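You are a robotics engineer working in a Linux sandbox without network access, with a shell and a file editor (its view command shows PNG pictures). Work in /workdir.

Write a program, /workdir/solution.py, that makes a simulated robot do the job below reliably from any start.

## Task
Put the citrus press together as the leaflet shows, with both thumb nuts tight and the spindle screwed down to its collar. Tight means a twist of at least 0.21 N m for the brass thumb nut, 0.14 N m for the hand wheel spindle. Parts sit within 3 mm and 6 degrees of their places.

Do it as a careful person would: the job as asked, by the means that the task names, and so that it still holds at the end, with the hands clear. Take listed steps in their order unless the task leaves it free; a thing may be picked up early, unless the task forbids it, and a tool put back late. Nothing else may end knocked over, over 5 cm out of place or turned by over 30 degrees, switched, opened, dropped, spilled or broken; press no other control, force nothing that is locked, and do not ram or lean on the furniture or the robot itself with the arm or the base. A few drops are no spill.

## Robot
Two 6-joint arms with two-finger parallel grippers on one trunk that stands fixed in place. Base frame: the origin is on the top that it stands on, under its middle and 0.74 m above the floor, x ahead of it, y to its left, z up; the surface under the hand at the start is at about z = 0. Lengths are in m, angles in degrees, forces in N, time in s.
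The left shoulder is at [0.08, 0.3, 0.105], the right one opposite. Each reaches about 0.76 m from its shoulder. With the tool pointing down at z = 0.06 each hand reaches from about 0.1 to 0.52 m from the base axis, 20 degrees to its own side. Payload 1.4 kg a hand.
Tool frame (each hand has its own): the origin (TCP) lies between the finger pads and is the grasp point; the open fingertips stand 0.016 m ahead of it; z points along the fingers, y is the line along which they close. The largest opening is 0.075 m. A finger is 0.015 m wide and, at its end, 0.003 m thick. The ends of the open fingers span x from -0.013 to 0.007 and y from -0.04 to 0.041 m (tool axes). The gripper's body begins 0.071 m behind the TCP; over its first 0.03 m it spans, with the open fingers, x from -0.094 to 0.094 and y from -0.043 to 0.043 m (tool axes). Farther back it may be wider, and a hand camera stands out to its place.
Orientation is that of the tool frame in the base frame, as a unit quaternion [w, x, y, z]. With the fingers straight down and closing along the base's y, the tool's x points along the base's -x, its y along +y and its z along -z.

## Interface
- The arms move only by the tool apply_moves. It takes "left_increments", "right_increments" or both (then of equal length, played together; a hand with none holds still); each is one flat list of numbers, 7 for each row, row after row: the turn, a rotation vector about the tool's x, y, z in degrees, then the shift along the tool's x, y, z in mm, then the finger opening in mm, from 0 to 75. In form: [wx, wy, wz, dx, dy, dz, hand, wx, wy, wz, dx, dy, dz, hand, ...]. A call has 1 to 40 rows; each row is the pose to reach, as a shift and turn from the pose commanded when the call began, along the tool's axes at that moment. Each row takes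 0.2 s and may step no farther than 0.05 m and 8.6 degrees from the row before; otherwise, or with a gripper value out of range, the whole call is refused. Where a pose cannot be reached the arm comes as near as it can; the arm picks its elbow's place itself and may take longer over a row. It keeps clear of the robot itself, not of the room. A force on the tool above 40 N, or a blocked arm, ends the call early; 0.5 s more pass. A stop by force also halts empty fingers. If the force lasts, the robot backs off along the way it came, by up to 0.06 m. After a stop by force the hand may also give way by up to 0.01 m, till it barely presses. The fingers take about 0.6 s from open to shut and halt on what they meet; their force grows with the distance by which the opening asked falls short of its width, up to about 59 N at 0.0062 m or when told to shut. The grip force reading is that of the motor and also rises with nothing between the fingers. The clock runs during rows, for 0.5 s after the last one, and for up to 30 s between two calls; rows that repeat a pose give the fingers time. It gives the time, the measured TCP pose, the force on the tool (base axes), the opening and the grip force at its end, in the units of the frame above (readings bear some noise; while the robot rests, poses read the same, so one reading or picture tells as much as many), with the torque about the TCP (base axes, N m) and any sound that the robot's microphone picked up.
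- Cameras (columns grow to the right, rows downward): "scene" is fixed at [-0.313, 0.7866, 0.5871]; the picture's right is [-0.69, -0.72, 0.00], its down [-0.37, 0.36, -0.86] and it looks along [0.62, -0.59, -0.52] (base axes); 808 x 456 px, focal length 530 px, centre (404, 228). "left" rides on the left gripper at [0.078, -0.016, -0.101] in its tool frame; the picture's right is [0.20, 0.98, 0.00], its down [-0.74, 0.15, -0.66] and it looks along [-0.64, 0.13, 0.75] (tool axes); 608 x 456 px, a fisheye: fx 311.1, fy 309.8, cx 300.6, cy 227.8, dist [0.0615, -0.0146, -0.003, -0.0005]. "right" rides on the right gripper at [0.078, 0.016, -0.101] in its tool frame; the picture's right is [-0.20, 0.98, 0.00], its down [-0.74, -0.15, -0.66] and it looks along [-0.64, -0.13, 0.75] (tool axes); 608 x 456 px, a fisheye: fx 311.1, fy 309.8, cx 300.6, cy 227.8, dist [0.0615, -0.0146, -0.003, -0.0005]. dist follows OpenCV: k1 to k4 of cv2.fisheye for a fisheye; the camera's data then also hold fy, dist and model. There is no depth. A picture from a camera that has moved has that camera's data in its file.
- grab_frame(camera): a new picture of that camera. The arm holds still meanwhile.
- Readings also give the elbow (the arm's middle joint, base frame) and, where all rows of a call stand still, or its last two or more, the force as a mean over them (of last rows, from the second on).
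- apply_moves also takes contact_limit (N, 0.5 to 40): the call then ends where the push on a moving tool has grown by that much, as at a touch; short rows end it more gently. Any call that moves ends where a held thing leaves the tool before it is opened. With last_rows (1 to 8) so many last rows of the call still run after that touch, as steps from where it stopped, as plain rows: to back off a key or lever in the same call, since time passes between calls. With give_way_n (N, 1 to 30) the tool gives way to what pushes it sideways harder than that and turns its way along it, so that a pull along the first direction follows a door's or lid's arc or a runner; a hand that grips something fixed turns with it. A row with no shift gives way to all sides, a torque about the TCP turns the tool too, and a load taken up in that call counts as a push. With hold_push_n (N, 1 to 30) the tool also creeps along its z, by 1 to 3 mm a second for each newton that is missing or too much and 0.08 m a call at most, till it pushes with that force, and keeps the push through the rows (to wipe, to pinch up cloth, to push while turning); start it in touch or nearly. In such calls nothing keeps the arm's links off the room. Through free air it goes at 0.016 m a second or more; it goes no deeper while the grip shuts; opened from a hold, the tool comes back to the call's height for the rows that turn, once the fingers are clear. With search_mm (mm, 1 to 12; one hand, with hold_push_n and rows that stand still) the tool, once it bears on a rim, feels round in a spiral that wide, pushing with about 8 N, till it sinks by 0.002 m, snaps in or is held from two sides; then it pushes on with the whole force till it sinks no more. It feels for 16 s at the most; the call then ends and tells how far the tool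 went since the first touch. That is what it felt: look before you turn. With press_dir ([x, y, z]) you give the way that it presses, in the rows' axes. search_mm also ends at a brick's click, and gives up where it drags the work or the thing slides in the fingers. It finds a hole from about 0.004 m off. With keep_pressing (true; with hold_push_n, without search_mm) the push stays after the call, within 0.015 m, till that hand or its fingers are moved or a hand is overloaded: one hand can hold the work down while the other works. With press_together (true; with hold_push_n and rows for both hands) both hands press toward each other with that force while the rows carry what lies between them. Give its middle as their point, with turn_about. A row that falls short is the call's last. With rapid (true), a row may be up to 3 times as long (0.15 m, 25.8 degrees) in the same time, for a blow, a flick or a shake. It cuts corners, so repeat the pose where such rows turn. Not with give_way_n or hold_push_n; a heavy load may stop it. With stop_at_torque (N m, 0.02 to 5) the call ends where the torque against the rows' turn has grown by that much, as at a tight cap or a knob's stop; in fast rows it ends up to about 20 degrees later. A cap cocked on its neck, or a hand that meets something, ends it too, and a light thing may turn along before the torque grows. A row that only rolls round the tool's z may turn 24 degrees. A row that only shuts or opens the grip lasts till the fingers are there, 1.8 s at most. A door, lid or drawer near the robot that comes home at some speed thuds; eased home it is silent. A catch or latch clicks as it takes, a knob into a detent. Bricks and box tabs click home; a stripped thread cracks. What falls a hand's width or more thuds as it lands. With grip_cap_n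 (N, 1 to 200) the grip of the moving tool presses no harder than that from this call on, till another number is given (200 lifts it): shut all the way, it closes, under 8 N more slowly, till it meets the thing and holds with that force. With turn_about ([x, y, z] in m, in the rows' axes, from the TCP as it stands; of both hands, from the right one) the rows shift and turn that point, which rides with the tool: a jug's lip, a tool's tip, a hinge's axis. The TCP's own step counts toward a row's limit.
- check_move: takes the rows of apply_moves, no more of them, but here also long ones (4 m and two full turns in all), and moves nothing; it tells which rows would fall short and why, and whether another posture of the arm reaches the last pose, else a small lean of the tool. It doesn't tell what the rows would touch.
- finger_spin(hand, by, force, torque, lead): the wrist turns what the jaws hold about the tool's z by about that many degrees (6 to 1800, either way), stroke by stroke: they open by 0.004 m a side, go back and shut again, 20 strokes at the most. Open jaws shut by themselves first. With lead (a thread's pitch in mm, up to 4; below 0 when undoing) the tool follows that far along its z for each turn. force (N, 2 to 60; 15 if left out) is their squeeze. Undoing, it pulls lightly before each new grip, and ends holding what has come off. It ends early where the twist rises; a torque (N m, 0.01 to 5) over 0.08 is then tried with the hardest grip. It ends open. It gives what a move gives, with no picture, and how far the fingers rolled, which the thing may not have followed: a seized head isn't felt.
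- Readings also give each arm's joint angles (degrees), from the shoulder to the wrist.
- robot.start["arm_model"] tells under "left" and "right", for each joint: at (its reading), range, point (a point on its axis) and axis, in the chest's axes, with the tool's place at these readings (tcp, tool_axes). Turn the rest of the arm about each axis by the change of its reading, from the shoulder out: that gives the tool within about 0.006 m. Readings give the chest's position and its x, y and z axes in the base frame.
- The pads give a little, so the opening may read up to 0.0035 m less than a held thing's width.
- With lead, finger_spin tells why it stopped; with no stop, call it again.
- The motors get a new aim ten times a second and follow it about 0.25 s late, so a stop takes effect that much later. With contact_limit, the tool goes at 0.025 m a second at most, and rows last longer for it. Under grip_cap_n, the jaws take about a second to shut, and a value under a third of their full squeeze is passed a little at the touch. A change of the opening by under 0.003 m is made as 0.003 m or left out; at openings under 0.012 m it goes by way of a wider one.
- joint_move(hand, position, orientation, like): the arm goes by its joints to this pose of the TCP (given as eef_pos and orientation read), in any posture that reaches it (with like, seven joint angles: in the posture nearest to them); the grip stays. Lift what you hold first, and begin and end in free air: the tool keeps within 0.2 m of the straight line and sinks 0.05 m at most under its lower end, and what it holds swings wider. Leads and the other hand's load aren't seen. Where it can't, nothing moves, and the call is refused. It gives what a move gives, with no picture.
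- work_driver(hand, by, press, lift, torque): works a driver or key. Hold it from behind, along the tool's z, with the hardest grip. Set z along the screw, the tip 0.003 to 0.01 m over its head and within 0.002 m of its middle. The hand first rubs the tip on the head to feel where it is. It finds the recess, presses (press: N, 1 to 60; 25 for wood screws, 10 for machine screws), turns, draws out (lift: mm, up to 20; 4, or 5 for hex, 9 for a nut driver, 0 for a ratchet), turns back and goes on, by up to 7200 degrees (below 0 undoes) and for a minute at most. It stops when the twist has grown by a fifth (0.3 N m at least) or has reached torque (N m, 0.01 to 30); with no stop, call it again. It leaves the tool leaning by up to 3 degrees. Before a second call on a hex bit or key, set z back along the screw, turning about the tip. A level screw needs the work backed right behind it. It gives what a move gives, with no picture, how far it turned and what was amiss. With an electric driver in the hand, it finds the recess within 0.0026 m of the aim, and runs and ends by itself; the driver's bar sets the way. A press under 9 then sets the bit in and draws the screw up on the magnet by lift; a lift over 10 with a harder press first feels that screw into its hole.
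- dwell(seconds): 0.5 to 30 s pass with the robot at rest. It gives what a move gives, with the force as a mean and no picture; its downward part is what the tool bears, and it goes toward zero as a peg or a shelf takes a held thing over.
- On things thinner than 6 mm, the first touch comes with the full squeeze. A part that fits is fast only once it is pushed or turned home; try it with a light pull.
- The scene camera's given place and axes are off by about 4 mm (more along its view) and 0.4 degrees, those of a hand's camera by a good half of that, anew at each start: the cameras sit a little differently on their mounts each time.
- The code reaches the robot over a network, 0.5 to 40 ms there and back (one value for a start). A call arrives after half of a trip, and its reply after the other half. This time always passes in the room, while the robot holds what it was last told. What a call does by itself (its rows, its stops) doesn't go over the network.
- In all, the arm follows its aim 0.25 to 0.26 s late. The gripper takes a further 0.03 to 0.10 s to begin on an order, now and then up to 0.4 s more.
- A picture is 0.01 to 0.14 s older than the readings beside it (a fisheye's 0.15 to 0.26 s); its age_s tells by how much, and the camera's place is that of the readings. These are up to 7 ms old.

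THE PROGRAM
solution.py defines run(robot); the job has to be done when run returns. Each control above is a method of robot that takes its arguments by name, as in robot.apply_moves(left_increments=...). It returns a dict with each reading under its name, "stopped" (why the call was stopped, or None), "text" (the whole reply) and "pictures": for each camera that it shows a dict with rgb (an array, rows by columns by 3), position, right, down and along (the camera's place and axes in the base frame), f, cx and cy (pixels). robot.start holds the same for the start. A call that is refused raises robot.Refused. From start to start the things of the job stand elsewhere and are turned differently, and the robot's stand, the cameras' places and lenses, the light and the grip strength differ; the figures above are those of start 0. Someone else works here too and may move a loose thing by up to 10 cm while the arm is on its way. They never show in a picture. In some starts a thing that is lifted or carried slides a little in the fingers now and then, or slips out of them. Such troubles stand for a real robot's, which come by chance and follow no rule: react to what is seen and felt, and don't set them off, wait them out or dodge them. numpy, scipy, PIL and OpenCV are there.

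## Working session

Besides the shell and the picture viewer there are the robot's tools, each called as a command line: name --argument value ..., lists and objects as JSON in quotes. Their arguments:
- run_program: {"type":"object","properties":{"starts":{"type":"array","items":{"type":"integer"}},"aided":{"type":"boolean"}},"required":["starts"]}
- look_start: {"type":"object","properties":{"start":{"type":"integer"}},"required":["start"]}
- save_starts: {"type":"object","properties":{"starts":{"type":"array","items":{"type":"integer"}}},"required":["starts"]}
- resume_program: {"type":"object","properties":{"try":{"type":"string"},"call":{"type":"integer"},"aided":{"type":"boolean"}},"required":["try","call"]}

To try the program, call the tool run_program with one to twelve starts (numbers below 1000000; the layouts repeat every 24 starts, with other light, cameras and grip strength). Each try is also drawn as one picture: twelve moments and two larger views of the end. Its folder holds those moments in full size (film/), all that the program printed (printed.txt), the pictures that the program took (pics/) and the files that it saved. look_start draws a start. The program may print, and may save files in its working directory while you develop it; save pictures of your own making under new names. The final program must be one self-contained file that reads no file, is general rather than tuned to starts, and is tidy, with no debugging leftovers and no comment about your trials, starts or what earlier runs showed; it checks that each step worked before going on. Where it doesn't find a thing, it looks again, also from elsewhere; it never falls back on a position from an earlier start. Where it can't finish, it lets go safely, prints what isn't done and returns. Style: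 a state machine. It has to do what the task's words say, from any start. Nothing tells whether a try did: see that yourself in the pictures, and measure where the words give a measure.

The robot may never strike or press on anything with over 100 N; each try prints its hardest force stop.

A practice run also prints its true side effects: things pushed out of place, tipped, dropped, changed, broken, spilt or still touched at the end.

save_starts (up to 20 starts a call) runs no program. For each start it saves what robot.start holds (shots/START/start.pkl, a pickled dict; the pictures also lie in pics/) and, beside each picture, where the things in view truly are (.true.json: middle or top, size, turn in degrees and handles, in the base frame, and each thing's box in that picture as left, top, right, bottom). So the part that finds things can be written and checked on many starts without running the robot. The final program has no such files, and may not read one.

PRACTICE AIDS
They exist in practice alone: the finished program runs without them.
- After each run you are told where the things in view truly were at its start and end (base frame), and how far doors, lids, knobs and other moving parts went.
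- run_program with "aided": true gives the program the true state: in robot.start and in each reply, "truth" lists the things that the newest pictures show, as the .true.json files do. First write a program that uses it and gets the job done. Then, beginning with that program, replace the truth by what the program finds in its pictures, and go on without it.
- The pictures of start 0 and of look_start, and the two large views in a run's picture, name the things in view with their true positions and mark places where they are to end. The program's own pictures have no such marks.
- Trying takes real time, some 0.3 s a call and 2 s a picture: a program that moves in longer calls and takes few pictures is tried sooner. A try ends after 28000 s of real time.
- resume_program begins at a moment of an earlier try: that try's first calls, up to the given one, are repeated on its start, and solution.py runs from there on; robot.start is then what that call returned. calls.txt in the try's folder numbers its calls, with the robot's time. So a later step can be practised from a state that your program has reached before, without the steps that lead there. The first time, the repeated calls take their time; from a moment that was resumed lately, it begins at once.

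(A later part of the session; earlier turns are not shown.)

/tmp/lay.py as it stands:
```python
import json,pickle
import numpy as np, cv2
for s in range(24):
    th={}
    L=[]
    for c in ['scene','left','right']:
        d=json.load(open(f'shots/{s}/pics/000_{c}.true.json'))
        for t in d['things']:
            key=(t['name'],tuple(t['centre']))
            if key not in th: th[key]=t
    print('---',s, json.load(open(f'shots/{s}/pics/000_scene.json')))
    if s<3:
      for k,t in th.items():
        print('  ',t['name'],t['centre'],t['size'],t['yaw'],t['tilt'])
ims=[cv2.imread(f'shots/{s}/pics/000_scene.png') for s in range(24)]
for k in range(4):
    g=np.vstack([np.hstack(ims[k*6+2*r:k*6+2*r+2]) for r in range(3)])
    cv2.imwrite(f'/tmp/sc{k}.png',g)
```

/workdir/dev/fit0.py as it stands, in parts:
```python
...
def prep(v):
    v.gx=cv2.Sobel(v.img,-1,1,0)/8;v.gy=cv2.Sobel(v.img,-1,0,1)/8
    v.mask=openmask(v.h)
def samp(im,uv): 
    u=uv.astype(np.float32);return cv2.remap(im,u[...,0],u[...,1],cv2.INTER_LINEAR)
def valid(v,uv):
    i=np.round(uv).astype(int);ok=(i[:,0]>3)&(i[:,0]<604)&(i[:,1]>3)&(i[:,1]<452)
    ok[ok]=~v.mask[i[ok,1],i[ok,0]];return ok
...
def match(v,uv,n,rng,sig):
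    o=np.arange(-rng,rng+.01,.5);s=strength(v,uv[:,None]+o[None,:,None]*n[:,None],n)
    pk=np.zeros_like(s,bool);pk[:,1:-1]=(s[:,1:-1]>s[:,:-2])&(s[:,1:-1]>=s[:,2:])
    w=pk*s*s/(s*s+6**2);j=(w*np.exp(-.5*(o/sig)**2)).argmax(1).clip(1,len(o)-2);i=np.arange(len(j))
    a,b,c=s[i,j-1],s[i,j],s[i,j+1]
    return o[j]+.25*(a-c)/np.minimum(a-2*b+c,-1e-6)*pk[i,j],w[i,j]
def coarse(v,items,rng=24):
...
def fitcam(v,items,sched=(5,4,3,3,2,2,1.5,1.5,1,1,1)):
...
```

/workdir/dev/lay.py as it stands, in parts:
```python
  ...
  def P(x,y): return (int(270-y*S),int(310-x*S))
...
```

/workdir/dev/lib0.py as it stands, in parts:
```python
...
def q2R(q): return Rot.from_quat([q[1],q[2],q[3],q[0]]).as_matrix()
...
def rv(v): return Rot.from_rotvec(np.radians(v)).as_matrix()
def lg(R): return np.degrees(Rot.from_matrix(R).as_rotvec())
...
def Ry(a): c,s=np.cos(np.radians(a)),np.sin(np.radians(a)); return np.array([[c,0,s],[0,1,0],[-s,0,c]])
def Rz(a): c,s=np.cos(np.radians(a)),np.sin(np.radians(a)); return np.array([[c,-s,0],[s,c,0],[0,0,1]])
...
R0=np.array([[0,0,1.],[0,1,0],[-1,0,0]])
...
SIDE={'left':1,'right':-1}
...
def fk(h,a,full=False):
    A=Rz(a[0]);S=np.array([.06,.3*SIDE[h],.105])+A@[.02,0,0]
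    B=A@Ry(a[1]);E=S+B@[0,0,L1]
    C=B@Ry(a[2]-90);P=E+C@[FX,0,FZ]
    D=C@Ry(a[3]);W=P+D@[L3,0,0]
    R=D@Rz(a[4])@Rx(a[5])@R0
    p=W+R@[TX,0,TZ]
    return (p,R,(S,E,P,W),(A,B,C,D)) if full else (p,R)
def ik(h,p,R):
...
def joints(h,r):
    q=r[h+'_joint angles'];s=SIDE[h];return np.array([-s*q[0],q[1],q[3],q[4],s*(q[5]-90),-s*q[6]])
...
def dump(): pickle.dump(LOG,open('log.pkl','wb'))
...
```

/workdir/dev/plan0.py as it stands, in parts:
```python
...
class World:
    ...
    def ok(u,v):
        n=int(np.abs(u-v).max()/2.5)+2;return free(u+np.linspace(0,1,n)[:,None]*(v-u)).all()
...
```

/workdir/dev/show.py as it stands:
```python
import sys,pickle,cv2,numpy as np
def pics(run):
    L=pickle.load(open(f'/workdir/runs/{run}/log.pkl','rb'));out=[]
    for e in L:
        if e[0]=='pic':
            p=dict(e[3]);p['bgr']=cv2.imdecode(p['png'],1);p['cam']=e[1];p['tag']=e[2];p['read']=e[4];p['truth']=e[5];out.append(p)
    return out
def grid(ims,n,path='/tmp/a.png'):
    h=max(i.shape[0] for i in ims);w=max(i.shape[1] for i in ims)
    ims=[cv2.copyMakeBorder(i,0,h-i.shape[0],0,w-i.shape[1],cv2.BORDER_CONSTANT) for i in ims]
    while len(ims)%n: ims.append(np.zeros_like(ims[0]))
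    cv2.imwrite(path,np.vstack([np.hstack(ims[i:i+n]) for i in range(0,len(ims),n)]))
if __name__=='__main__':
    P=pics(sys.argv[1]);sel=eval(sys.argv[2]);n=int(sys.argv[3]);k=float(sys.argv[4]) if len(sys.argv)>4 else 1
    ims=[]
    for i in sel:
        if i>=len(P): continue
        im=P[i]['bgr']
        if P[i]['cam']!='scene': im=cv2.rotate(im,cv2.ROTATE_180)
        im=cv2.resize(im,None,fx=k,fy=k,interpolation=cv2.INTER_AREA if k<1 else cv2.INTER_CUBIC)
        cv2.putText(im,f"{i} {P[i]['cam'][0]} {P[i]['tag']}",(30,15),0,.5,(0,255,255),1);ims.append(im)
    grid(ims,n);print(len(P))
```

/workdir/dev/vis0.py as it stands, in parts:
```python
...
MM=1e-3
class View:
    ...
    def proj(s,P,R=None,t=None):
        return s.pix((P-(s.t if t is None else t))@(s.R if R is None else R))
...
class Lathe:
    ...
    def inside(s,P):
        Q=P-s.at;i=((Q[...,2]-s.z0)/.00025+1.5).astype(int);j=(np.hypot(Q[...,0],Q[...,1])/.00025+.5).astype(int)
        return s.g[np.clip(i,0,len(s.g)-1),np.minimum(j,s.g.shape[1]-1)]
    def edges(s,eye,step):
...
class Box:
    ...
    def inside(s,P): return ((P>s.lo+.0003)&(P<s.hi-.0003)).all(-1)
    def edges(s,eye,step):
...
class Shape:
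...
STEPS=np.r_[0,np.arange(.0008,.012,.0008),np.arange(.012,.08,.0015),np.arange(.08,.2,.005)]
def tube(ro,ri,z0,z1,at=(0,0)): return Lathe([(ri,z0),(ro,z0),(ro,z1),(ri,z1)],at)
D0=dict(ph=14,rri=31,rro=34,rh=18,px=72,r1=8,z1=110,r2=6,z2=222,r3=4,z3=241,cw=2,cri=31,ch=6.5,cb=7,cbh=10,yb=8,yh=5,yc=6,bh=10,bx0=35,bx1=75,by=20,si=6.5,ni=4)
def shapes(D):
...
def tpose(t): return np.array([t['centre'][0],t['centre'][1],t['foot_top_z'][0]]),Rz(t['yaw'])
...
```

```bash
cd /workdir/dev; sed -i 's/r2=6,z2=222,r3=4/r2=5,z2=226,r3=3.7/' vis0.py; cat > camfit.py <<'E'
import sys
from fit0 import *
cv2.setNumThreads(1)
S=shapes(D0)
for run in sys.argv[1:]:
    out=[]
    for i,p in enumerate(pics(run)):
        T=[t for t in p['truth'] if t['name'] in S];items=[(S[t['name']],tpose(t)) for t in T]
        v=View(p);prep(v)
        q=joints(v.h,v.read);Rt=q2R(v.read[v.h+'_orientation']);pt=np.array(v.read[v.h+'_eef_pos'])
        dR=Rz(q[0])@Ry(-2.4)@Rz(-q[0]);v.R=dR@v.R;v.t=pt+dR@(v.t-pt)+[0,0,.003]
        try:
            c=coarse(v,items,20);w,sd=fitcam(v,items)
        except Exception as e: print(run,i,e);out.append(None);continue
        out.append(dict(R=v.R,t=v.t,w=w,sd=sd,c=c))
    pickle.dump(out,open(f'/workdir/runs/{run}/cams.pkl','wb'))
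E
export OMP_NUM_THREADS=1; time (python3 camfit.py 007_start0 007_start2 007_start7 & python3 camfit.py 007_start13 007_start26 007_start22; wait)
cat > errmodel.py <<'E'
import sys
from vis0 import *;from show import *
from scipy.optimize import least_squares
def load(run):
    L=pickle.load(open(f'/workdir/runs/{run}/log.pkl','rb'));C=pickle.load(open(f'/workdir/runs/{run}/cams.pkl','rb'));out=[];k=0;cmd={}
    for e in L:
        if e[0]=='move': cmd[e[1]]=(e[2],e[3])
        if e[0]=='pic':
            c=C[k];k+=1
            if c is None: continue
            h=e[1];pic=e[3];r=e[4]
            R=np.array([pic['right'],pic['down'],pic['along']]).T;u,_,v=np.linalg.svd(R);R=u@v
            p,Rt=np.array(r[h+'_eef_pos']),q2R(r[h+'_orientation'])
            out.append(dict(c,h=h,tag=e[2],R0=R,t0=np.array(pic['position']),p=p,Rt=Rt,q=ik(h,p,Rt),qc=ik(h,*cmd[h]),i=k-1,run=run,F=r[h+'_force'],T=r[h+'_ft_torque']))
    return out
def jac(h,q):
    p,R,(S,E,P,W),(A,B,C,D)=fk(h,q,True);y=A[:,1]
    ax=np.array([[0,0,1],y,y,y,D[:,2],R[:,2]]);o=np.array([[.06,.3*SIDE[h],0],S,E,P,W,W]);return ax,o
def toq(d):
    ax,o=jac(d['h'],d['q']);J=np.vstack([ax.T,np.cross(ax,d['t0']-o).T*np.pi/180*1000]);return J
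if __name__=='__main__':
  for run in sys.argv[1:]:
    D=load(run)
    for h in SIDE:
        X=[d for d in D if d['h']==h and d['w']>.33 and d['sd'][3:].max()<.6]
        y=np.array([np.r_[lg(d['R']@d['R0'].T),(d['t']-d['t0'])*1000] for d in X]);Js=np.array([toq(d) for d in X])
        Wt=np.array([5,5,5,1,1,1.])
        A=np.concatenate([Js,np.array([np.block([[d['R0'],np.zeros((3,3))],[np.zeros((3,3)),d['R0']]]) for d in X])],2)
        r=least_squares(lambda x:np.r_[((A@x-y)*Wt).ravel(),x[6:9]/.25,x[9:]/2],np.zeros(12),loss='soft_l1');res=A@r.x-y
        print(run,h,len(X),np.round(r.x,2),'res',np.round(np.median(np.abs(res),0)*1.48,2))
E
python3 errmodel.py 007_start{0,2,26,7,13,22}
```

```text
007_start0 left 30 [ 1.14 -0.23  0.82  0.13 -2.5   0.18 -0.16  0.11  0.09 -0.15  0.31 -2.08] res [0.18 0.2  0.3  0.92 0.82 1.83]
007_start0 right 22 [ 0.5  -1.47  0.85 -3.1   0.2   0.85  0.11 -0.1  -0.26  6.46 -2.68 -3.91] res [0.1  0.34 0.29 1.86 1.52 1.56]
007_start2 left 30 [-1.1  -0.89  1.25 -2.59  1.25  1.3  -0.79  0.29  1.26 -4.36 -0.71 -3.87] res [0.26 0.5  0.43 1.91 2.61 1.97]
007_start2 right 27 [ 0.31 -1.36  1.85 -2.81  1.22 -4.06 -0.32 -0.25 -0.67  6.06  1.94  2.2 ] res [0.35 0.24 0.44 2.26 1.77 2.02]
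007_start26 left 30 [-1.5  -1.65  2.01 -3.12  1.45  0.4  -0.03  0.25  1.4  -4.28  1.87 -0.95] res [0.45 0.34 0.33 2.62 1.67 2.5 ]
007_start26 right 23 [ 0.47 -1.35  3.27 -3.95  1.2  -3.79 -0.06 -0.25 -0.5   3.82  5.32 -7.24] res [0.33 0.39 0.46 5.21 1.79 1.69]
007_start7 left 20 [ 0.06  0.13  0.21 -0.07 -0.16  2.14 -0.64  0.11  0.19 -2.84  0.62  2.52] res [0.48 0.38 0.37 1.92 1.56 1.91]
007_start7 right 8 [ 0.02  0.14 -0.17  2.53 -0.57  0.8  -0.04 -0.2  -0.05 -6.48  0.93  3.03] res [0.22 0.34 0.19 1.92 3.73 3.27]
007_start13 left 16 [-0.33 -0.18  0.25  1.91  1.06 -0.21 -0.34  0.15  0.05  4.06 -0.    2.24] res [0.46 0.49 0.16 3.79 2.39 1.42]
007_start13 right 23 [ 0.84 -2.51  2.15 -3.82 -1.04  0.15 -0.04 -0.18 -0.4   5.01  0.61 -1.39] res [0.24 0.25 0.37 2.58 4.44 3.07]
007_start22 left 29 [ 1.36  1.05 -0.16  1.08 -2.32  0.97 -0.41  0.26  0.07  3.72  1.04 -0.33] res [0.25 0.22 0.25 1.69 1.2  1.09]
007_start22 right 20 [ 0.54 -1.9   2.24 -3.73 -0.58  2.35  0.07 -0.02 -0.11  4.61 -1.84  0.44] res [0.24 0.3  0.58 5.05 2.09 2.52]
real	2m15.816s
user	4m19.871s
sys	0m4.228s
```

```bash
cd /workdir/dev; cat > prof.py <<'E'
import sys
from fit0 import *
S=shapes(D0);V=[]
for run in ['007_start%d'%s for s in(0,2,26,7,13,22)]:
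    C=pickle.load(open(f'/workdir/runs/{run}/cams.pkl','rb'))
    for p,c in zip(pics(run),C):
        if c and c['w']>.36 and not p['tag'].startswith('back'):
            p['c']=c;V.append(p)
ims=[]
for name in sys.argv[1].split(','):
    L=[]
    for p in V:
        for t in p['truth']:
            if name in t['name']:
                d=np.array(t['centre'])-p['c']['t'];r=np.linalg.norm(d);X=d@p['c']['R']
                if X[2]<.7*r: continue
                u=X[:2]/X[2]*280+[300,228]
                if u[1]<30 or u[1]>150 and abs(u[0]-300)>40 or u[1]>260: continue
                L.append((r*(1+3*abs(d[2])/r)**2,p,t))
    L.sort(key=lambda x:x[0])
    for _,p,t in L[:3]:
        v=View(p);v.R,v.t=p['c']['R'],p['c']['t'];c,Ro=tpose(t);d=c-v.t;d[2]=0;d/=np.linalg.norm(d);e=np.cross(d,[0,0,1]);k=6
        a,b=np.meshgrid(np.arange(-45,45,1/k),np.arange(65,-15,-1/k))
        im=samp(v.bgr,v.proj(c+(a[...,None]*e+b[...,None]*np.array([0,0,1]))*MM));im=np.clip(im*(150/np.percentile(im,80)),0,255).astype(np.uint8)
        for x in range(-40,45,10):
            for z in range(0,65,10): cv2.drawMarker(im,((x+45)*k,(65-z)*k),(255,0,0) if x and z else (0,0,255),0,5,1)
        cv2.putText(im,'el %.0f'%np.degrees(np.arcsin((v.t[2]-t['centre'][2])/np.linalg.norm(v.t-t['centre']))),(5,15),0,.5,(0,0,255));ims.append(im)
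grid(ims,3)
E
python3 prof.py sieve,press\ funnel,cone
```

```text
(no output)
```

View /tmp/a.png

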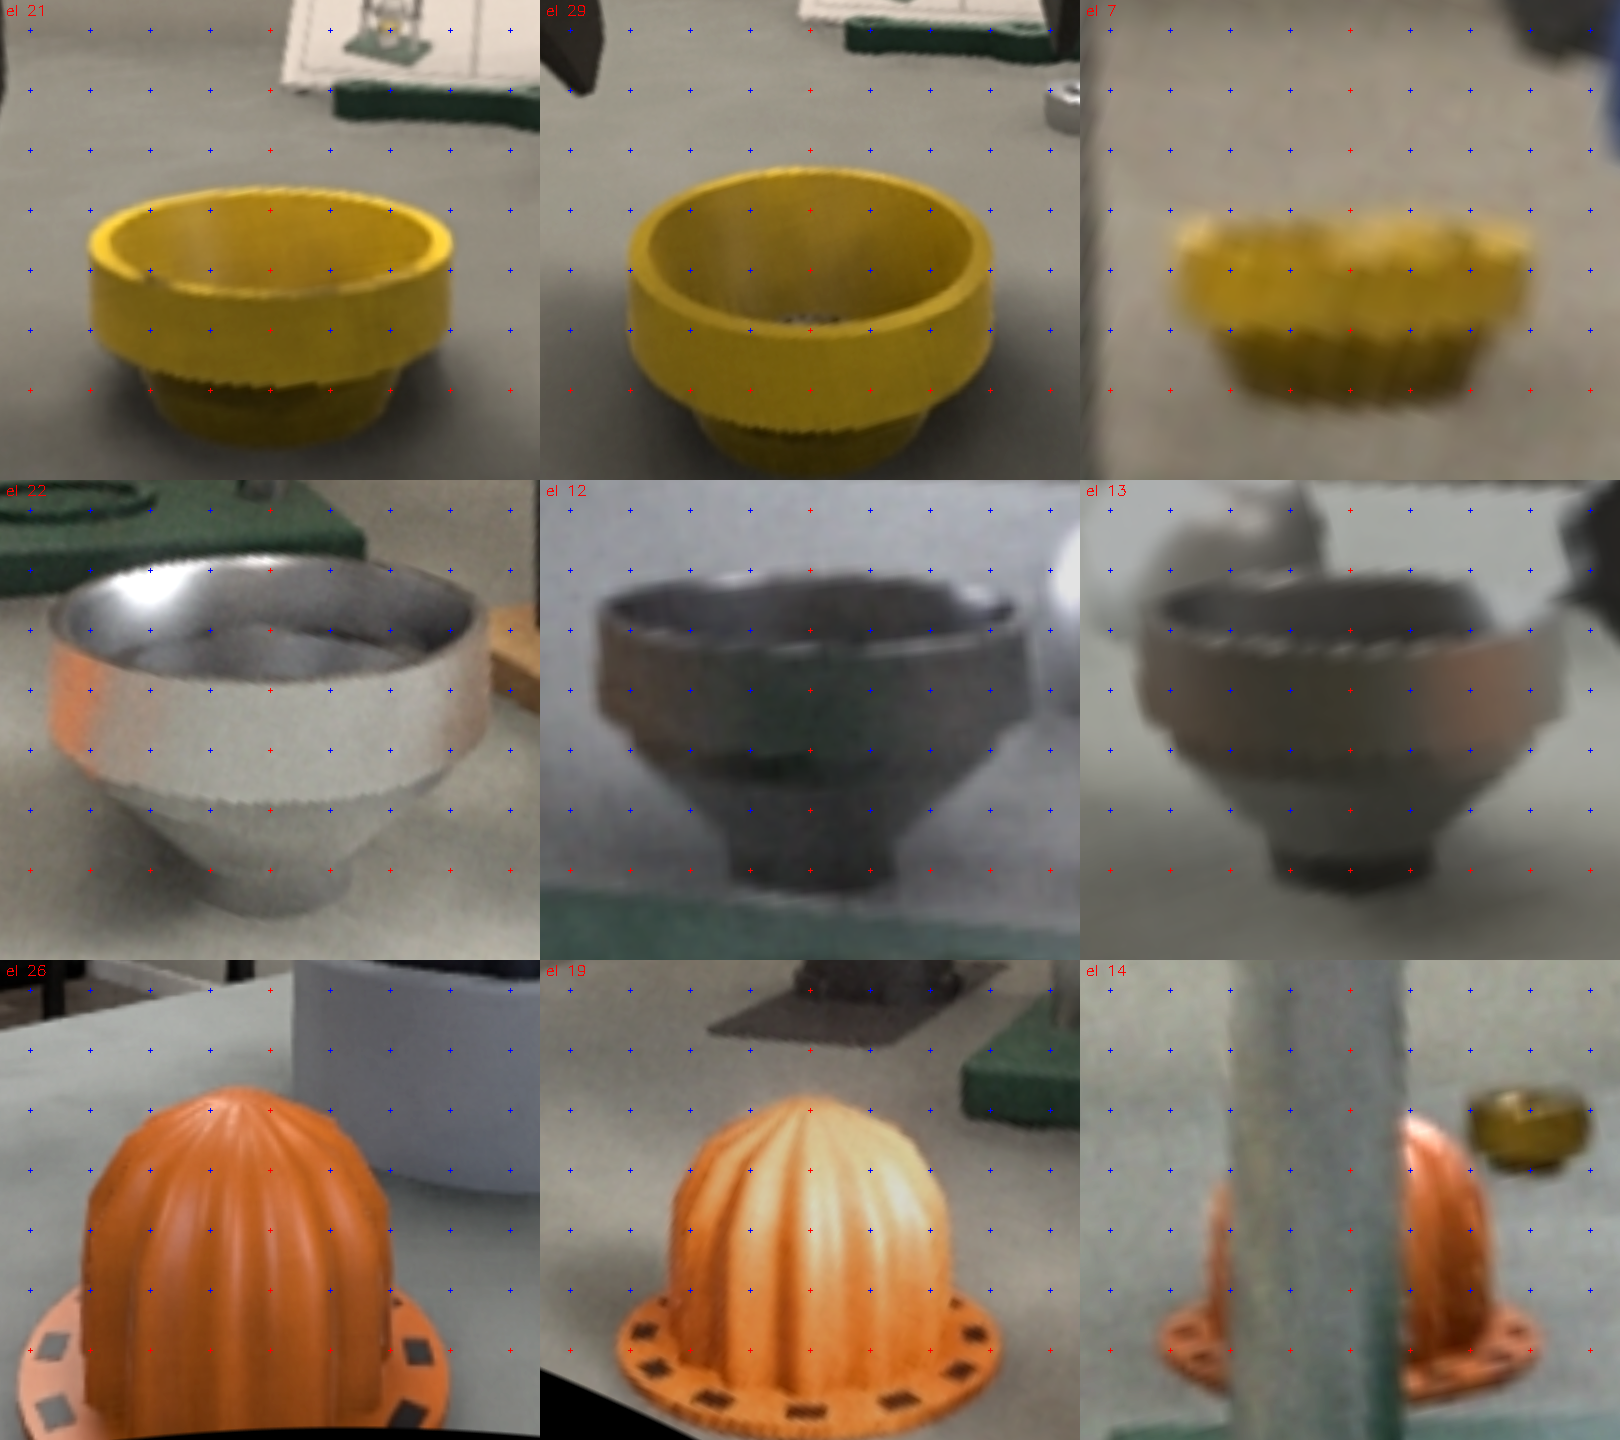

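```bash
cd /workdir/dev; sed -i 's/k=6$/k=5/; s/np.arange(65,-15,-1\/k)/np.arange(65,-12,-1\/k)/; s/L\[:3\]/L[:4]/; s/grid(ims,3)/grid(ims,4)/' prof.py; python3 prof.py dome,nut,cup
```

```text
(no output)
```

View /tmp/a.png

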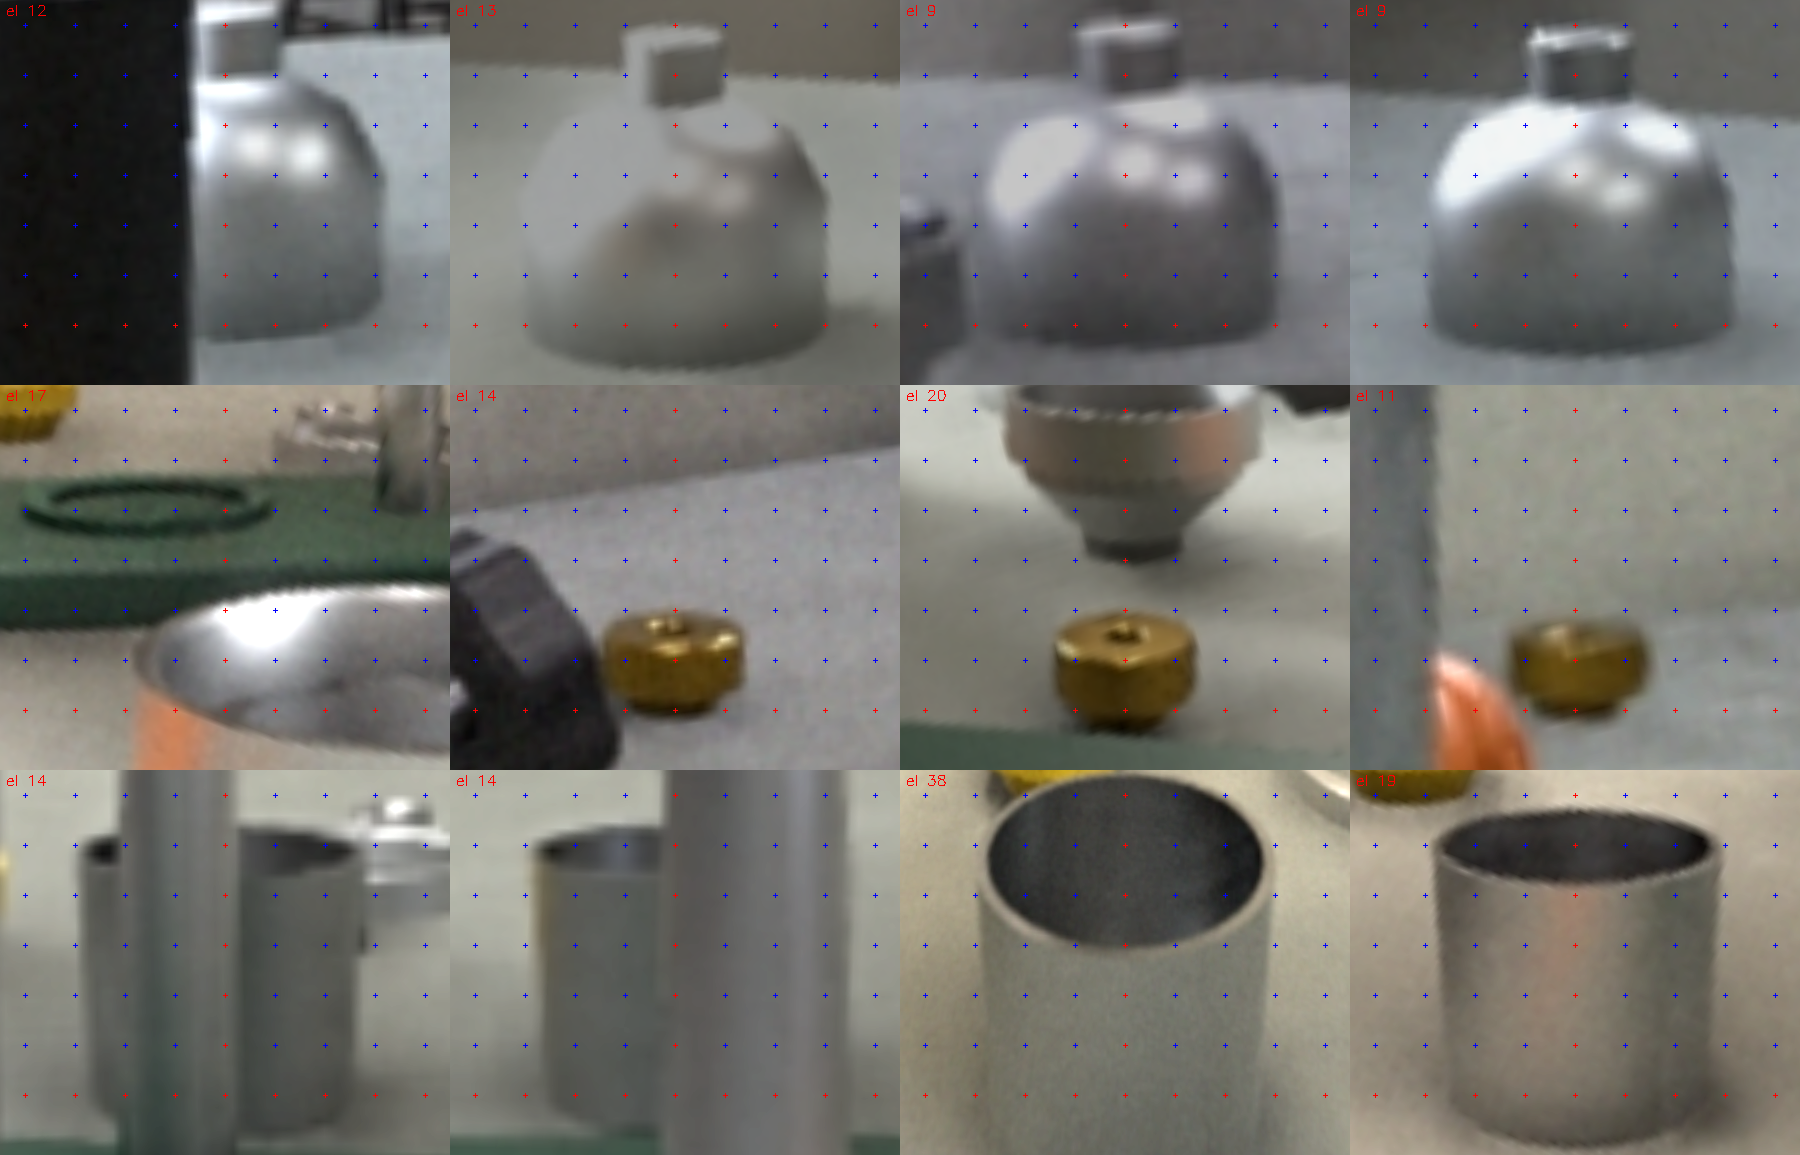

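```bash
cd /workdir/dev; cat > dims.py <<'E'
from vis0 import *
D0=dict(ph=14,rri=30,rro=34,rh=18,px=72,r1=8,z1=110,r2=5,z2=226,r3=3.7,z3=241,cupr0=26.5,cupr1=29,cupri=27,
 s0=19,s1=23,sz=12,sri=26.5,smr=16,smz=2,cro=40,cri=31,ch=6.5,cb=7,cbh=10,ceye=13,
 f0=13.5,fz0=6,f1=29,fz1=22,fz2=26,fri=33,fz3=32,fr3=27,fsi=10,
 oz=3,o1=23.5,oz1=20,o2=20,oz2=30,o3=11,oz3=38,
 dz1=24,d2=26,dz2=35,d3=19,dz3=42,dk=10,dkz=46,
 yb=8,yh=6,yc=6,yeye=13,ybh=14,ybz=0,bh=10,bx0=35,bx1=75,by=20,si=6,so=9.5,ni=4,nb=9.5,nz=4.5,nr=14,nt=16)
def shapes(D):
    g=type('G',(),D)
    post=lambda x:Lathe([(0,g.ph),(g.r1,g.ph),(g.r1,g.z1),(g.r2,g.z1),(g.r2,g.z2),(g.r3,g.z2),(g.r3,g.z3),(0,g.z3)],(x,0))
    return {
 'press base':Shape(Box((-95,-60,0),(95,60,g.ph)),tube(g.rro,g.rri,g.ph,g.rh),post(g.px),post(-g.px)),
 'steel juice cup':Shape(Lathe([(0,0),(g.cupr0,0),(g.cupr1,50),(g.cupri,50),(g.cupr0-2,2),(0,2)])),
 'yellow pulp sieve':Shape(Lathe([(0,0),(g.s0,0),(g.s1,g.sz),(29.5,g.sz),(29.5,26),(g.sri,26),(g.smr,g.smz),(0,g.smz)])),
 'funnel cradle':Shape(tube(g.cro,g.cri,0,12),tube(g.ceye,g.ch,0,12,(g.px,0)),tube(g.ceye,g.ch,0,12,(-g.px,0)),Box((38,-g.cb,2),(61,g.cb,g.cbh)),Box((-61,-g.cb,2),(-38,g.cb,g.cbh))),
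 'press funnel':Shape(Lathe([(g.fsi,0),(g.f0,0),(g.f0,g.fz0),(g.f1,g.fz1),(g.f1,g.fz2),(36,g.fz2),(36,44),(g.fri,44),(g.fri,g.fz3),(g.fr3,g.fz3),(g.fr3,24),(g.fsi,7)])),
 'orange reamer cone':Shape(Lathe([(0,0),(31.5,0),(31.5,g.oz),(g.o1,g.oz),(g.o1,g.oz1),(g.o2,g.oz2),(g.o3,g.oz3),(0,41)],smooth=(4,5,6))),
 'press dome':Shape(Lathe([(0,0),(30.5,0),(30.5,g.dz1),(g.d2,g.dz2),(g.d3,g.dz3),(g.dk,g.dkz),(g.dk,58),(0,58)],smooth=(2,3,4))),
 'green yoke':Shape(tube(17,g.yc,0,14),tube(g.yeye,g.yh,0,14,(g.px,0)),tube(g.yeye,g.yh,0,14,(-g.px,0)),Box((14,-g.yb,g.ybz),(62,g.yb,g.ybh)),Box((-62,-g.yb,g.ybz),(-14,g.yb,g.ybh))),
 'long black sleeve':Shape(tube(g.so,g.si,0,90)),
 'brass thumb nut':Shape(Lathe([(g.ni,0),(g.nb,0),(g.nb,g.nz),(g.nr,g.nz),(g.nr,g.nt),(g.ni,g.nt)])),
 'beech peg board':Shape(Box((-85,-28,0),(85,28,g.bh)),Box((g.bx0,-g.by,g.bh),(g.bx1,g.by,50))),
 }
E
cat > ba.py <<'E'
import sys
from fit0 import *
from dims import D0,shapes
from errmodel import load,toq,least_squares
cv2.setNumThreads(1)
runs=['007_start%d'%s for s in(0,2,26,7,13,22)]
D=dict(D0)
if os.path.exists('dims.pkl'): D.update(pickle.load(open('dims.pkl','rb')))
keys=list(D)
def sig(sh): return np.concatenate([np.r_[q.p.ravel(),q.at] if hasattr(q,'p') else np.r_[q.lo,q.hi] for q in sh.solids])
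if sys.argv[1]=='refit':
  S=shapes(D)
  for run in sys.argv[2:]:
    Dd=load(run);P=pics(run);C=pickle.load(open(f'/workdir/runs/{run}/cams.pkl','rb'))
    for h in SIDE:
        X=[d for d in Dd if d['h']==h and d['w']>np.median([e['w'] for e in Dd if e['h']==h])]
        row=lambda d:np.hstack([toq(d),np.block([[d['R0'],np.zeros((3,3))],[np.zeros((3,3)),d['R0']]])])
        y=np.array([np.r_[lg(d['R']@d['R0'].T),(d['t']-d['t0'])*1000] for d in X]);A=np.array([row(d) for d in X])
        x=least_squares(lambda x:np.r_[((A@x-y)*[5,5,5,1,1,1]).ravel(),x[6:9]/.25,x[9:]/2],np.zeros(12),loss='soft_l1').x
        for d in Dd:
            if d['h']!=h: continue
            p=P[d['i']];items=[(S[t['name']],tpose(t)) for t in p['truth'] if t['name'] in S];best=None
            for k in range(2):
                v=View(p);prep(v);e=row(d)@x
                if k: v.R,v.t=rv(e[:3])@v.R,v.t+e[3:]*MM;v.t0=v.t.copy();coarse(v,items,8);w,sd=fitcam(v,items,(4,3,2,2,1.5,1.5,1,1))
                else: v.R,v.t=d['R'],d['t'];v.t0=v.t0+e[3:]*MM;w,sd=fitcam(v,items,(2,1.5,1,1))
                if best is None or w>best['w']: best=dict(R=v.R,t=v.t,w=w,sd=sd)
            C[d['i']]=best
    pickle.dump(C,open(f'/workdir/runs/{run}/cams.pkl','wb'))
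  sys.exit()
V=[];objs={}
for run in runs:
    C=pickle.load(open(f'/workdir/runs/{run}/cams.pkl','rb'));med=np.percentile([c['w'] for c in C],20)
    for p,c in zip(pics(run),C):
        if c['w']>med and c['sd'][3:].max()<.6 and not p['tag'].startswith('back'):
            v=View(p);v.R,v.t=c['R'],c['t'];v.obj=[];v.img=v.img.astype(np.float16);v.pic=None;del p['png']
            for t in p['truth']:
                if t['name'] in shapes.__code__.co_consts[-1] :
                    k=(t['name'],tuple(t['centre']));objs.setdefault(k,[len(objs),t,np.zeros(3)]);v.obj.append(k)
            V.append(v)
print(len(V),len(objs));nd=len(keys);N=nd+3*len(objs)
for s_ in(1.5,1.5,1,1,.8,.8):
    S=shapes(D);Sp={n:[] for n in S}
    for j,k in enumerate(keys):
        S2=shapes({**D,k:D[k]+1e-3})
        for n in S:
            if (sig(S2[n])!=sig(S[n])).any(): Sp[n].append((j,S2[n]))
    H=np.zeros((N,N));b=np.zeros(N);back=[]
    for v in V:
        keep=v.img;v.img=keep.astype(np.float32);prep(v);v.img=keep;JJ=[];dd=[];ww=[]
        for k in v.obj:
            io,t,off=objs[k];p,Ro=tpose(t);p=p+[off[0]*MM,off[1]*MM,0];Ro=Rz(off[2])@Ro;sh=S[t['name']];dist=np.linalg.norm(v.t-p)
            if (p-v.t)@v.R[:,2]<.3*dist or dist>.45: continue
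            eye=(v.t-p)@Ro;step=max(.0012,3*dist/311);P,T=sh.edges(eye,step,False)
            d=eye-P;d/=np.linalg.norm(d,axis=1)[:,None];uv=v.proj(P@Ro.T+p);ok=valid(v,uv)
            ok[ok]=~sh.inside(P[ok][:,None]+d[ok][:,None]*STEPS[None,:,None]).any(1)
            e=v.proj((P+T*1e-4)@Ro.T+p)-uv;L=np.linalg.norm(e,axis=1);ok&=L*dist/311/1e-4>.25
            if ok.sum()<8: continue
            n=(np.c_[-e[:,1],e[:,0]]/L[:,None])[ok];uv=uv[ok];X=P[ok]@Ro.T+p
            d,w=match(v,uv,n,2.5*s_,s_);w=w/(1+(d/s_)**2)**2;J=np.zeros((len(X),N+6));f=lambda u:((u-uv)*n).sum(1)
            for j,s2 in Sp[t['name']]:
                P2,_=s2.edges(eye,step,False)
                if len(P2)==len(P): J[:,j]=f(v.proj(P2[ok]@Ro.T+p))*1e3
            J[:,nd+3*io]=f(v.proj(X+[1e-6,0,0]))*1e3;J[:,nd+3*io+1]=f(v.proj(X+[0,1e-6,0]))*1e3;J[:,nd+3*io+2]=f(v.proj((X-p)@Rz(1e-3).T+p))*1e3
            for j in range(6):
                e=np.zeros(6);e[j]=1;J[:,N+j]=f(v.proj(X,v.R@rv(e[:3]*1e-3),v.t+e[3:]*1e-6))*1e3
            JJ.append(J);dd.append(d);ww.append(w)
        del v.gx,v.gy
        J,d,w=np.vstack(JJ),np.concatenate(dd),np.concatenate(ww);h=J.T@(J*w[:,None]);g=J.T@(w*d);Ci=np.linalg.inv(h[N:,N:]+np.eye(6)*.05)
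        H+=h[:N,:N]-h[:N,N:]@Ci@h[N:,:N];b+=g[:N]-h[:N,N:]@Ci@g[N:];back.append((Ci,h[N:,:N],g[N:]))
    pr=np.r_[np.full(nd,1.),np.full(N-nd,60.)];x0=np.r_[np.zeros(nd),np.concatenate([o[2] for o in objs.values()])]
    x=np.linalg.solve(H+np.diag(pr),b-pr*x0)*1.3
    for j,k in enumerate(keys): D[k]+=x[j]
    for o in objs.values(): o[2]=o[2]+x[nd+3*o[0]:nd+3*o[0]+3]
    for v,(Ci,h,g) in zip(V,back): y=Ci@(g-h@x);v.R=v.R@rv(y[:3]);v.t=v.t+y[3:]*MM
print({k:round(float(x),2) for k,x in D.items()});pickle.dump(D,open('dims.pkl','wb'))
for n in S: print(n,np.round(np.mean([o[2] for k,o in objs.items() if k[0]==n],0),2),np.round(np.std([o[2] for k,o in objs.items() if k[0]==n],0),2))
E
sed -i "s/if t\['name'\] in shapes.__code__.co_consts\[-1\] :/if t['name'] in NAMES:/; s/^V=\[\];objs={}/V=[];objs={};NAMES=list(shapes(D))/" ba.py
export OMP_NUM_THREADS=1; time (python3 ba.py refit 007_start0 007_start2 007_start7 & python3 ba.py refit 007_start13 007_start26 007_start22; wait);  time python3 ba.py all
```

```text
218 66
{'ph': 16.33, 'rri': 30.03, 'rro': 33.29, 'rh': 17.49, 'px': 72.28, 'r1': 8.82, 'z1': 111.9, 'r2': 4.91, 'z2': 226.04, 'r3': 3.47, 'z3': 241.37, 'cupr0': 25.6, 'cupr1': 29.0, 'cupri': 26.77, 's0': 18.8, 's1': 26.42, 'sz': 13.9, 'sri': 26.33, 'smr': 16.44, 'smz': 2.62, 'cro': 39.76, 'cri': 32.06, 'ch': 5.6, 'cb': 7.93, 'cbh': 11.43, 'ceye': 12.73, 'f0': 13.83, 'fz0': 5.94, 'f1': 30.42, 'fz1': 21.74, 'fz2': 28.02, 'fri': 33.04, 'fz3': 31.02, 'fr3': 27.14, 'fsi': 9.76, 'oz': 3.0, 'o1': 22.67, 'oz1': 23.35, 'o2': 18.45, 'oz2': 32.7, 'o3': 9.61, 'oz3': 38.96, 'dz1': 25.43, 'd2': 24.66, 'dz2': 37.01, 'd3': 21.06, 'dz3': 40.82, 'dk': 9.81, 'dkz': 45.41, 'yb': 8.03, 'yh': 5.38, 'yc': 5.96, 'yeye': 12.64, 'ybh': 13.44, 'ybz': 1.37, 'bh': 9.42, 'bx0': 35.21, 'bx1':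 74.84, 'by': 19.95, 'si': 5.09, 'so': 9.06, 'ni': 3.75, 'nb': 8.62, 'nz': 5.62, 'nr': 14.01, 'nt': 15.06}
press base [-0.03  0.04 -0.06] [0.16 0.17 0.14]
steel juice cup [-0.02  0.12  0.  ] [0.16 0.15 0.  ]
yellow pulp sieve [-0.11  0.21  0.  ] [0.14 0.28 0.  ]
funnel cradle [-0.12  0.13 -0.04] [0.07 0.08 0.17]
press funnel [-0.04 -0.03 -0.  ] [0.14 0.16 0.  ]
orange reamer cone [-0.05  0.   -0.  ] [0.17 0.07 0.  ]
press dome [-0.03 -0.09  0.  ] [0.07 0.11 0.  ]
green yoke [-0.01  0.01 -0.09] [0.15 0.06 0.16]
long black sleeve [ 0.01 -0.11  0.  ] [0.21 0.12 0.  ]
brass thumb nut [ 0.03 -0.03  0.  ] [0.1  0.11 0.  ]
beech peg board [ 0.33 -0.11 -0.01] [0.2  0.14 0.19]
real	2m2.791s
user	3m48.423s
sys	0m1.294s

real	1m35.086s
user	1m22.781s
sys	0m5.322s
```

```bash
cd /workdir/dev; python3 - <<'E'
import pickle
D=pickle.load(open('dims.pkl','rb'));D.update(rh=20.5,rri=28,rro=32,ph=16,cbh=11,ybh=13);pickle.dump(D,open('dims.pkl','wb'))
E
export OMP_NUM_THREADS=1; python3 ba.py all | head -1; (python3 ba.py refit 007_start0 007_start2 007_start7 & python3 ba.py refit 007_start13 007_start26 007_start22; wait); python3 errmodel.py 007_start{0,2,26,7,13,22}
python3 - <<'E'
from errmodel import *
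for run in('007_start0','007_start2','007_start13'):
  D=load(run)
  for a,b in zip(D[:-1],D[1:]):
    if a['tag']=='back1' and b['tag']=='back-1' and a['sd'][3:].max()<.5:
        f=lambda d:np.r_[lg(d['R']@d['R0'].T),(d['t']-d['t0'])*1000]
        print(run[9:],a['h'][0],'dead',np.round((a['q']-a['qc'])-(b['q']-b['qc']),2),'hidden',np.round(f(a)-f(b),2))
E
```

```text
218 66
007_start0 left 31 [ 0.98 -0.37  1.07 -0.04 -2.35  0.13 -0.11  0.16  0.11  0.06  1.16 -1.95] res [0.13 0.18 0.22 1.23 0.72 2.26]
007_start0 right 28 [ 1.25 -1.17  1.25 -3.55  0.    1.79 -0.23 -0.23 -1.03  5.17 -0.51 -5.61] res [0.29 0.54 0.26 1.29 0.98 1.87]
007_start2 left 33 [-1.3  -0.61  0.7  -2.22  1.51  1.22 -0.57  0.34  1.13 -4.54 -0.08 -2.79] res [0.36 0.41 0.28 3.05 3.35 1.23]
007_start2 right 36 [ 0.59 -0.58  0.82 -2.25  1.06 -3.72 -0.47 -0.26 -0.87  6.62  0.76  1.96] res [0.37 0.21 0.36 2.65 2.09 1.82]
007_start26 left 34 [-1.55 -0.74  0.92 -2.47  1.61  0.29 -0.03  0.21  1.54 -5.57  1.12 -0.13] res [0.3  0.31 0.32 2.16 1.61 1.61]
007_start26 right 33 [ 0.53 -0.55  2.4  -3.59  1.16 -3.81 -0.28 -0.28 -0.68  5.61  4.42 -8.72] res [0.36 0.45 0.51 3.47 2.44 1.5 ]
007_start7 left 36 [-0.05  0.58 -0.21  0.37 -0.13  2.29 -0.83  0.16  0.34 -2.61 -0.44  4.47] res [0.34 0.25 0.29 0.8  0.74 2.22]
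007_start7 right 30 [-0.7   0.65  0.49  1.73 -0.66  0.11 -0.04  0.23  0.49 -3.77  4.68  0.39] res [0.14 0.27 0.28 1.77 1.94 2.48]
007_start13 left 34 [ 0.19  0.02  0.56  1.63  1.31  0.44 -0.36 -0.1  -0.17  5.35 -0.34  1.74] res [0.23 0.25 0.36 2.06 2.19 1.97]
007_start13 right 32 [ 1.82 -1.43  1.12 -3.59 -1.49  1.33 -0.33 -0.25 -1.3   4.63  0.71 -5.32] res [0.25 0.35 0.31 2.25 1.79 2.47]
007_start22 left 31 [ 1.68  1.28 -0.75  1.53 -2.16  1.21 -0.17 -0.   -0.1   3.75  0.81 -0.05] res [0.17 0.2  0.23 1.34 1.05 1.18]
007_start22 right 33 [ 1.6  -0.45  1.03 -3.32 -1.04  3.46 -0.35 -0.28 -1.26  5.8   0.07 -2.96] res [0.37 0.24 0.37 2.52 1.19 1.08]
0 l dead [0.66 1.57 0.56 1.59 0.94 0.38] hidden [ 0.11  0.01  0.41  1.56  0.69 -0.48]
0 l dead [0.49 0.91 1.27 0.31 1.27 0.01] hidden [ 0.01 -0.02  0.34  0.18  1.42 -0.47]
0 l dead [0.47 0.51 1.42 1.49 0.72 0.77] hidden [ 0.18 -0.08  0.48  0.7   0.2  -0.61]
0 l dead [0.05 0.74 0.66 1.32 0.86 0.27] hidden [ 0.07  0.28  0.34 -0.22  1.4  -1.63]
0 r dead [0.55 0.29 1.71 0.59 0.77 0.89] hidden [ 0.05  0.08  0.37 -0.19  0.51 -1.5 ]
0 r dead [ 0.51  1.36  1.43 -0.22  1.16  0.87] hidden [-0.43  1.76  0.54  2.2   2.27 -4.27]
0 r dead [0.01 1.39 0.66 0.59 1.36 0.31] hidden [-0.07 -0.1   0.31 -1.03 -0.44 -1.1 ]
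0 r dead [0.57 1.53 0.55 0.85 1.08 0.69] hidden [-0.07 -0.11  0.35 -2.26 -0.66 -1.37]
2 l dead [ 1.45  0.77  0.85  1.64 -0.13  1.14] hidden [ 0.96 -0.01  0.18  1.01  1.95 -1.11]
2 l dead [ 0.18  0.98  1.03  1.64  1.08 -0.03] hidden [ 0.07 -0.32  0.08  1.46 -0.08 -0.68]
2 l dead [-0.31  1.41  0.91  0.66  1.24 -0.14] hidden [ 0.32  0.14  0.12  0.97  0.85 -0.91]
2 r dead [0.19 1.03 1.02 1.01 1.34 0.54] hidden [ 0.16  0.18  0.17 -0.99  0.72 -1.5 ]
2 r dead [0.43 1.45 0.64 1.01 0.95 1.01] hidden [-0.08  0.21  0.11 -1.11  0.75  0.07]
2 r dead [0.55 1.99 0.89 0.73 0.84 0.79] hidden [ 0.26  0.25  0.17 -1.65  1.23  0.  ]
2 r dead [0.4  0.8  1.23 0.91 1.25 0.97] hidden [ 0.08  0.14  0.5  -1.18 -0.16 -0.79]
2 r dead [-0.53  0.87  0.91  0.37  1.47  0.07] hidden [-0.67 -0.21  0.17 -0.46  0.89 -1.45]
2 r dead [0.31 1.1  0.53 1.03 0.99 0.78] hidden [ 0.44  0.08  0.05  0.17  0.42 -1.72]
13 l dead [0.77 0.77 0.76 1.37 0.87 1.23] hidden [ 0.31  0.21  0.6  -2.32  0.38  1.45]
13 l dead [0.48 1.65 1.17 0.97 0.84 0.75] hidden [ 0.35  0.59  0.09 -1.04  0.46 -0.18]
13 l dead [0.24 0.7  1.12 1.13 1.11 0.64] hidden [0.17 0.13 0.19 0.36 0.25 0.93]
13 l dead [0.4  0.98 0.96 0.89 0.87 0.85] hidden [ 0.18  0.25  0.25 -0.11  0.56  0.36]
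13 r dead [0.36 0.59 1.2  0.77 1.04 0.58] hidden [-0.25  0.02  0.33 -1.41  0.69  0.67]
13 r dead [0.25 1.   1.03 1.45 0.75 0.95] hidden [-0.26 -0.18  0.29 -1.23  1.29 -0.93]
13 r dead [0.66 1.23 0.71 1.25 0.85 1.01] hidden [-0.04 -0.06  0.49 -1.55 -0.47 -1.33]
13 r dead [0.62 1.6  0.72 1.23 0.98 1.  ] hidden [-0.13  0.1   0.41 -1.38  1.18 -0.58]
13 r dead [0.64 1.44 0.48 0.95 1.07 0.91] hidden [ 0.6  -0.14  0.44 -2.01 -1.26 -2.85]
```

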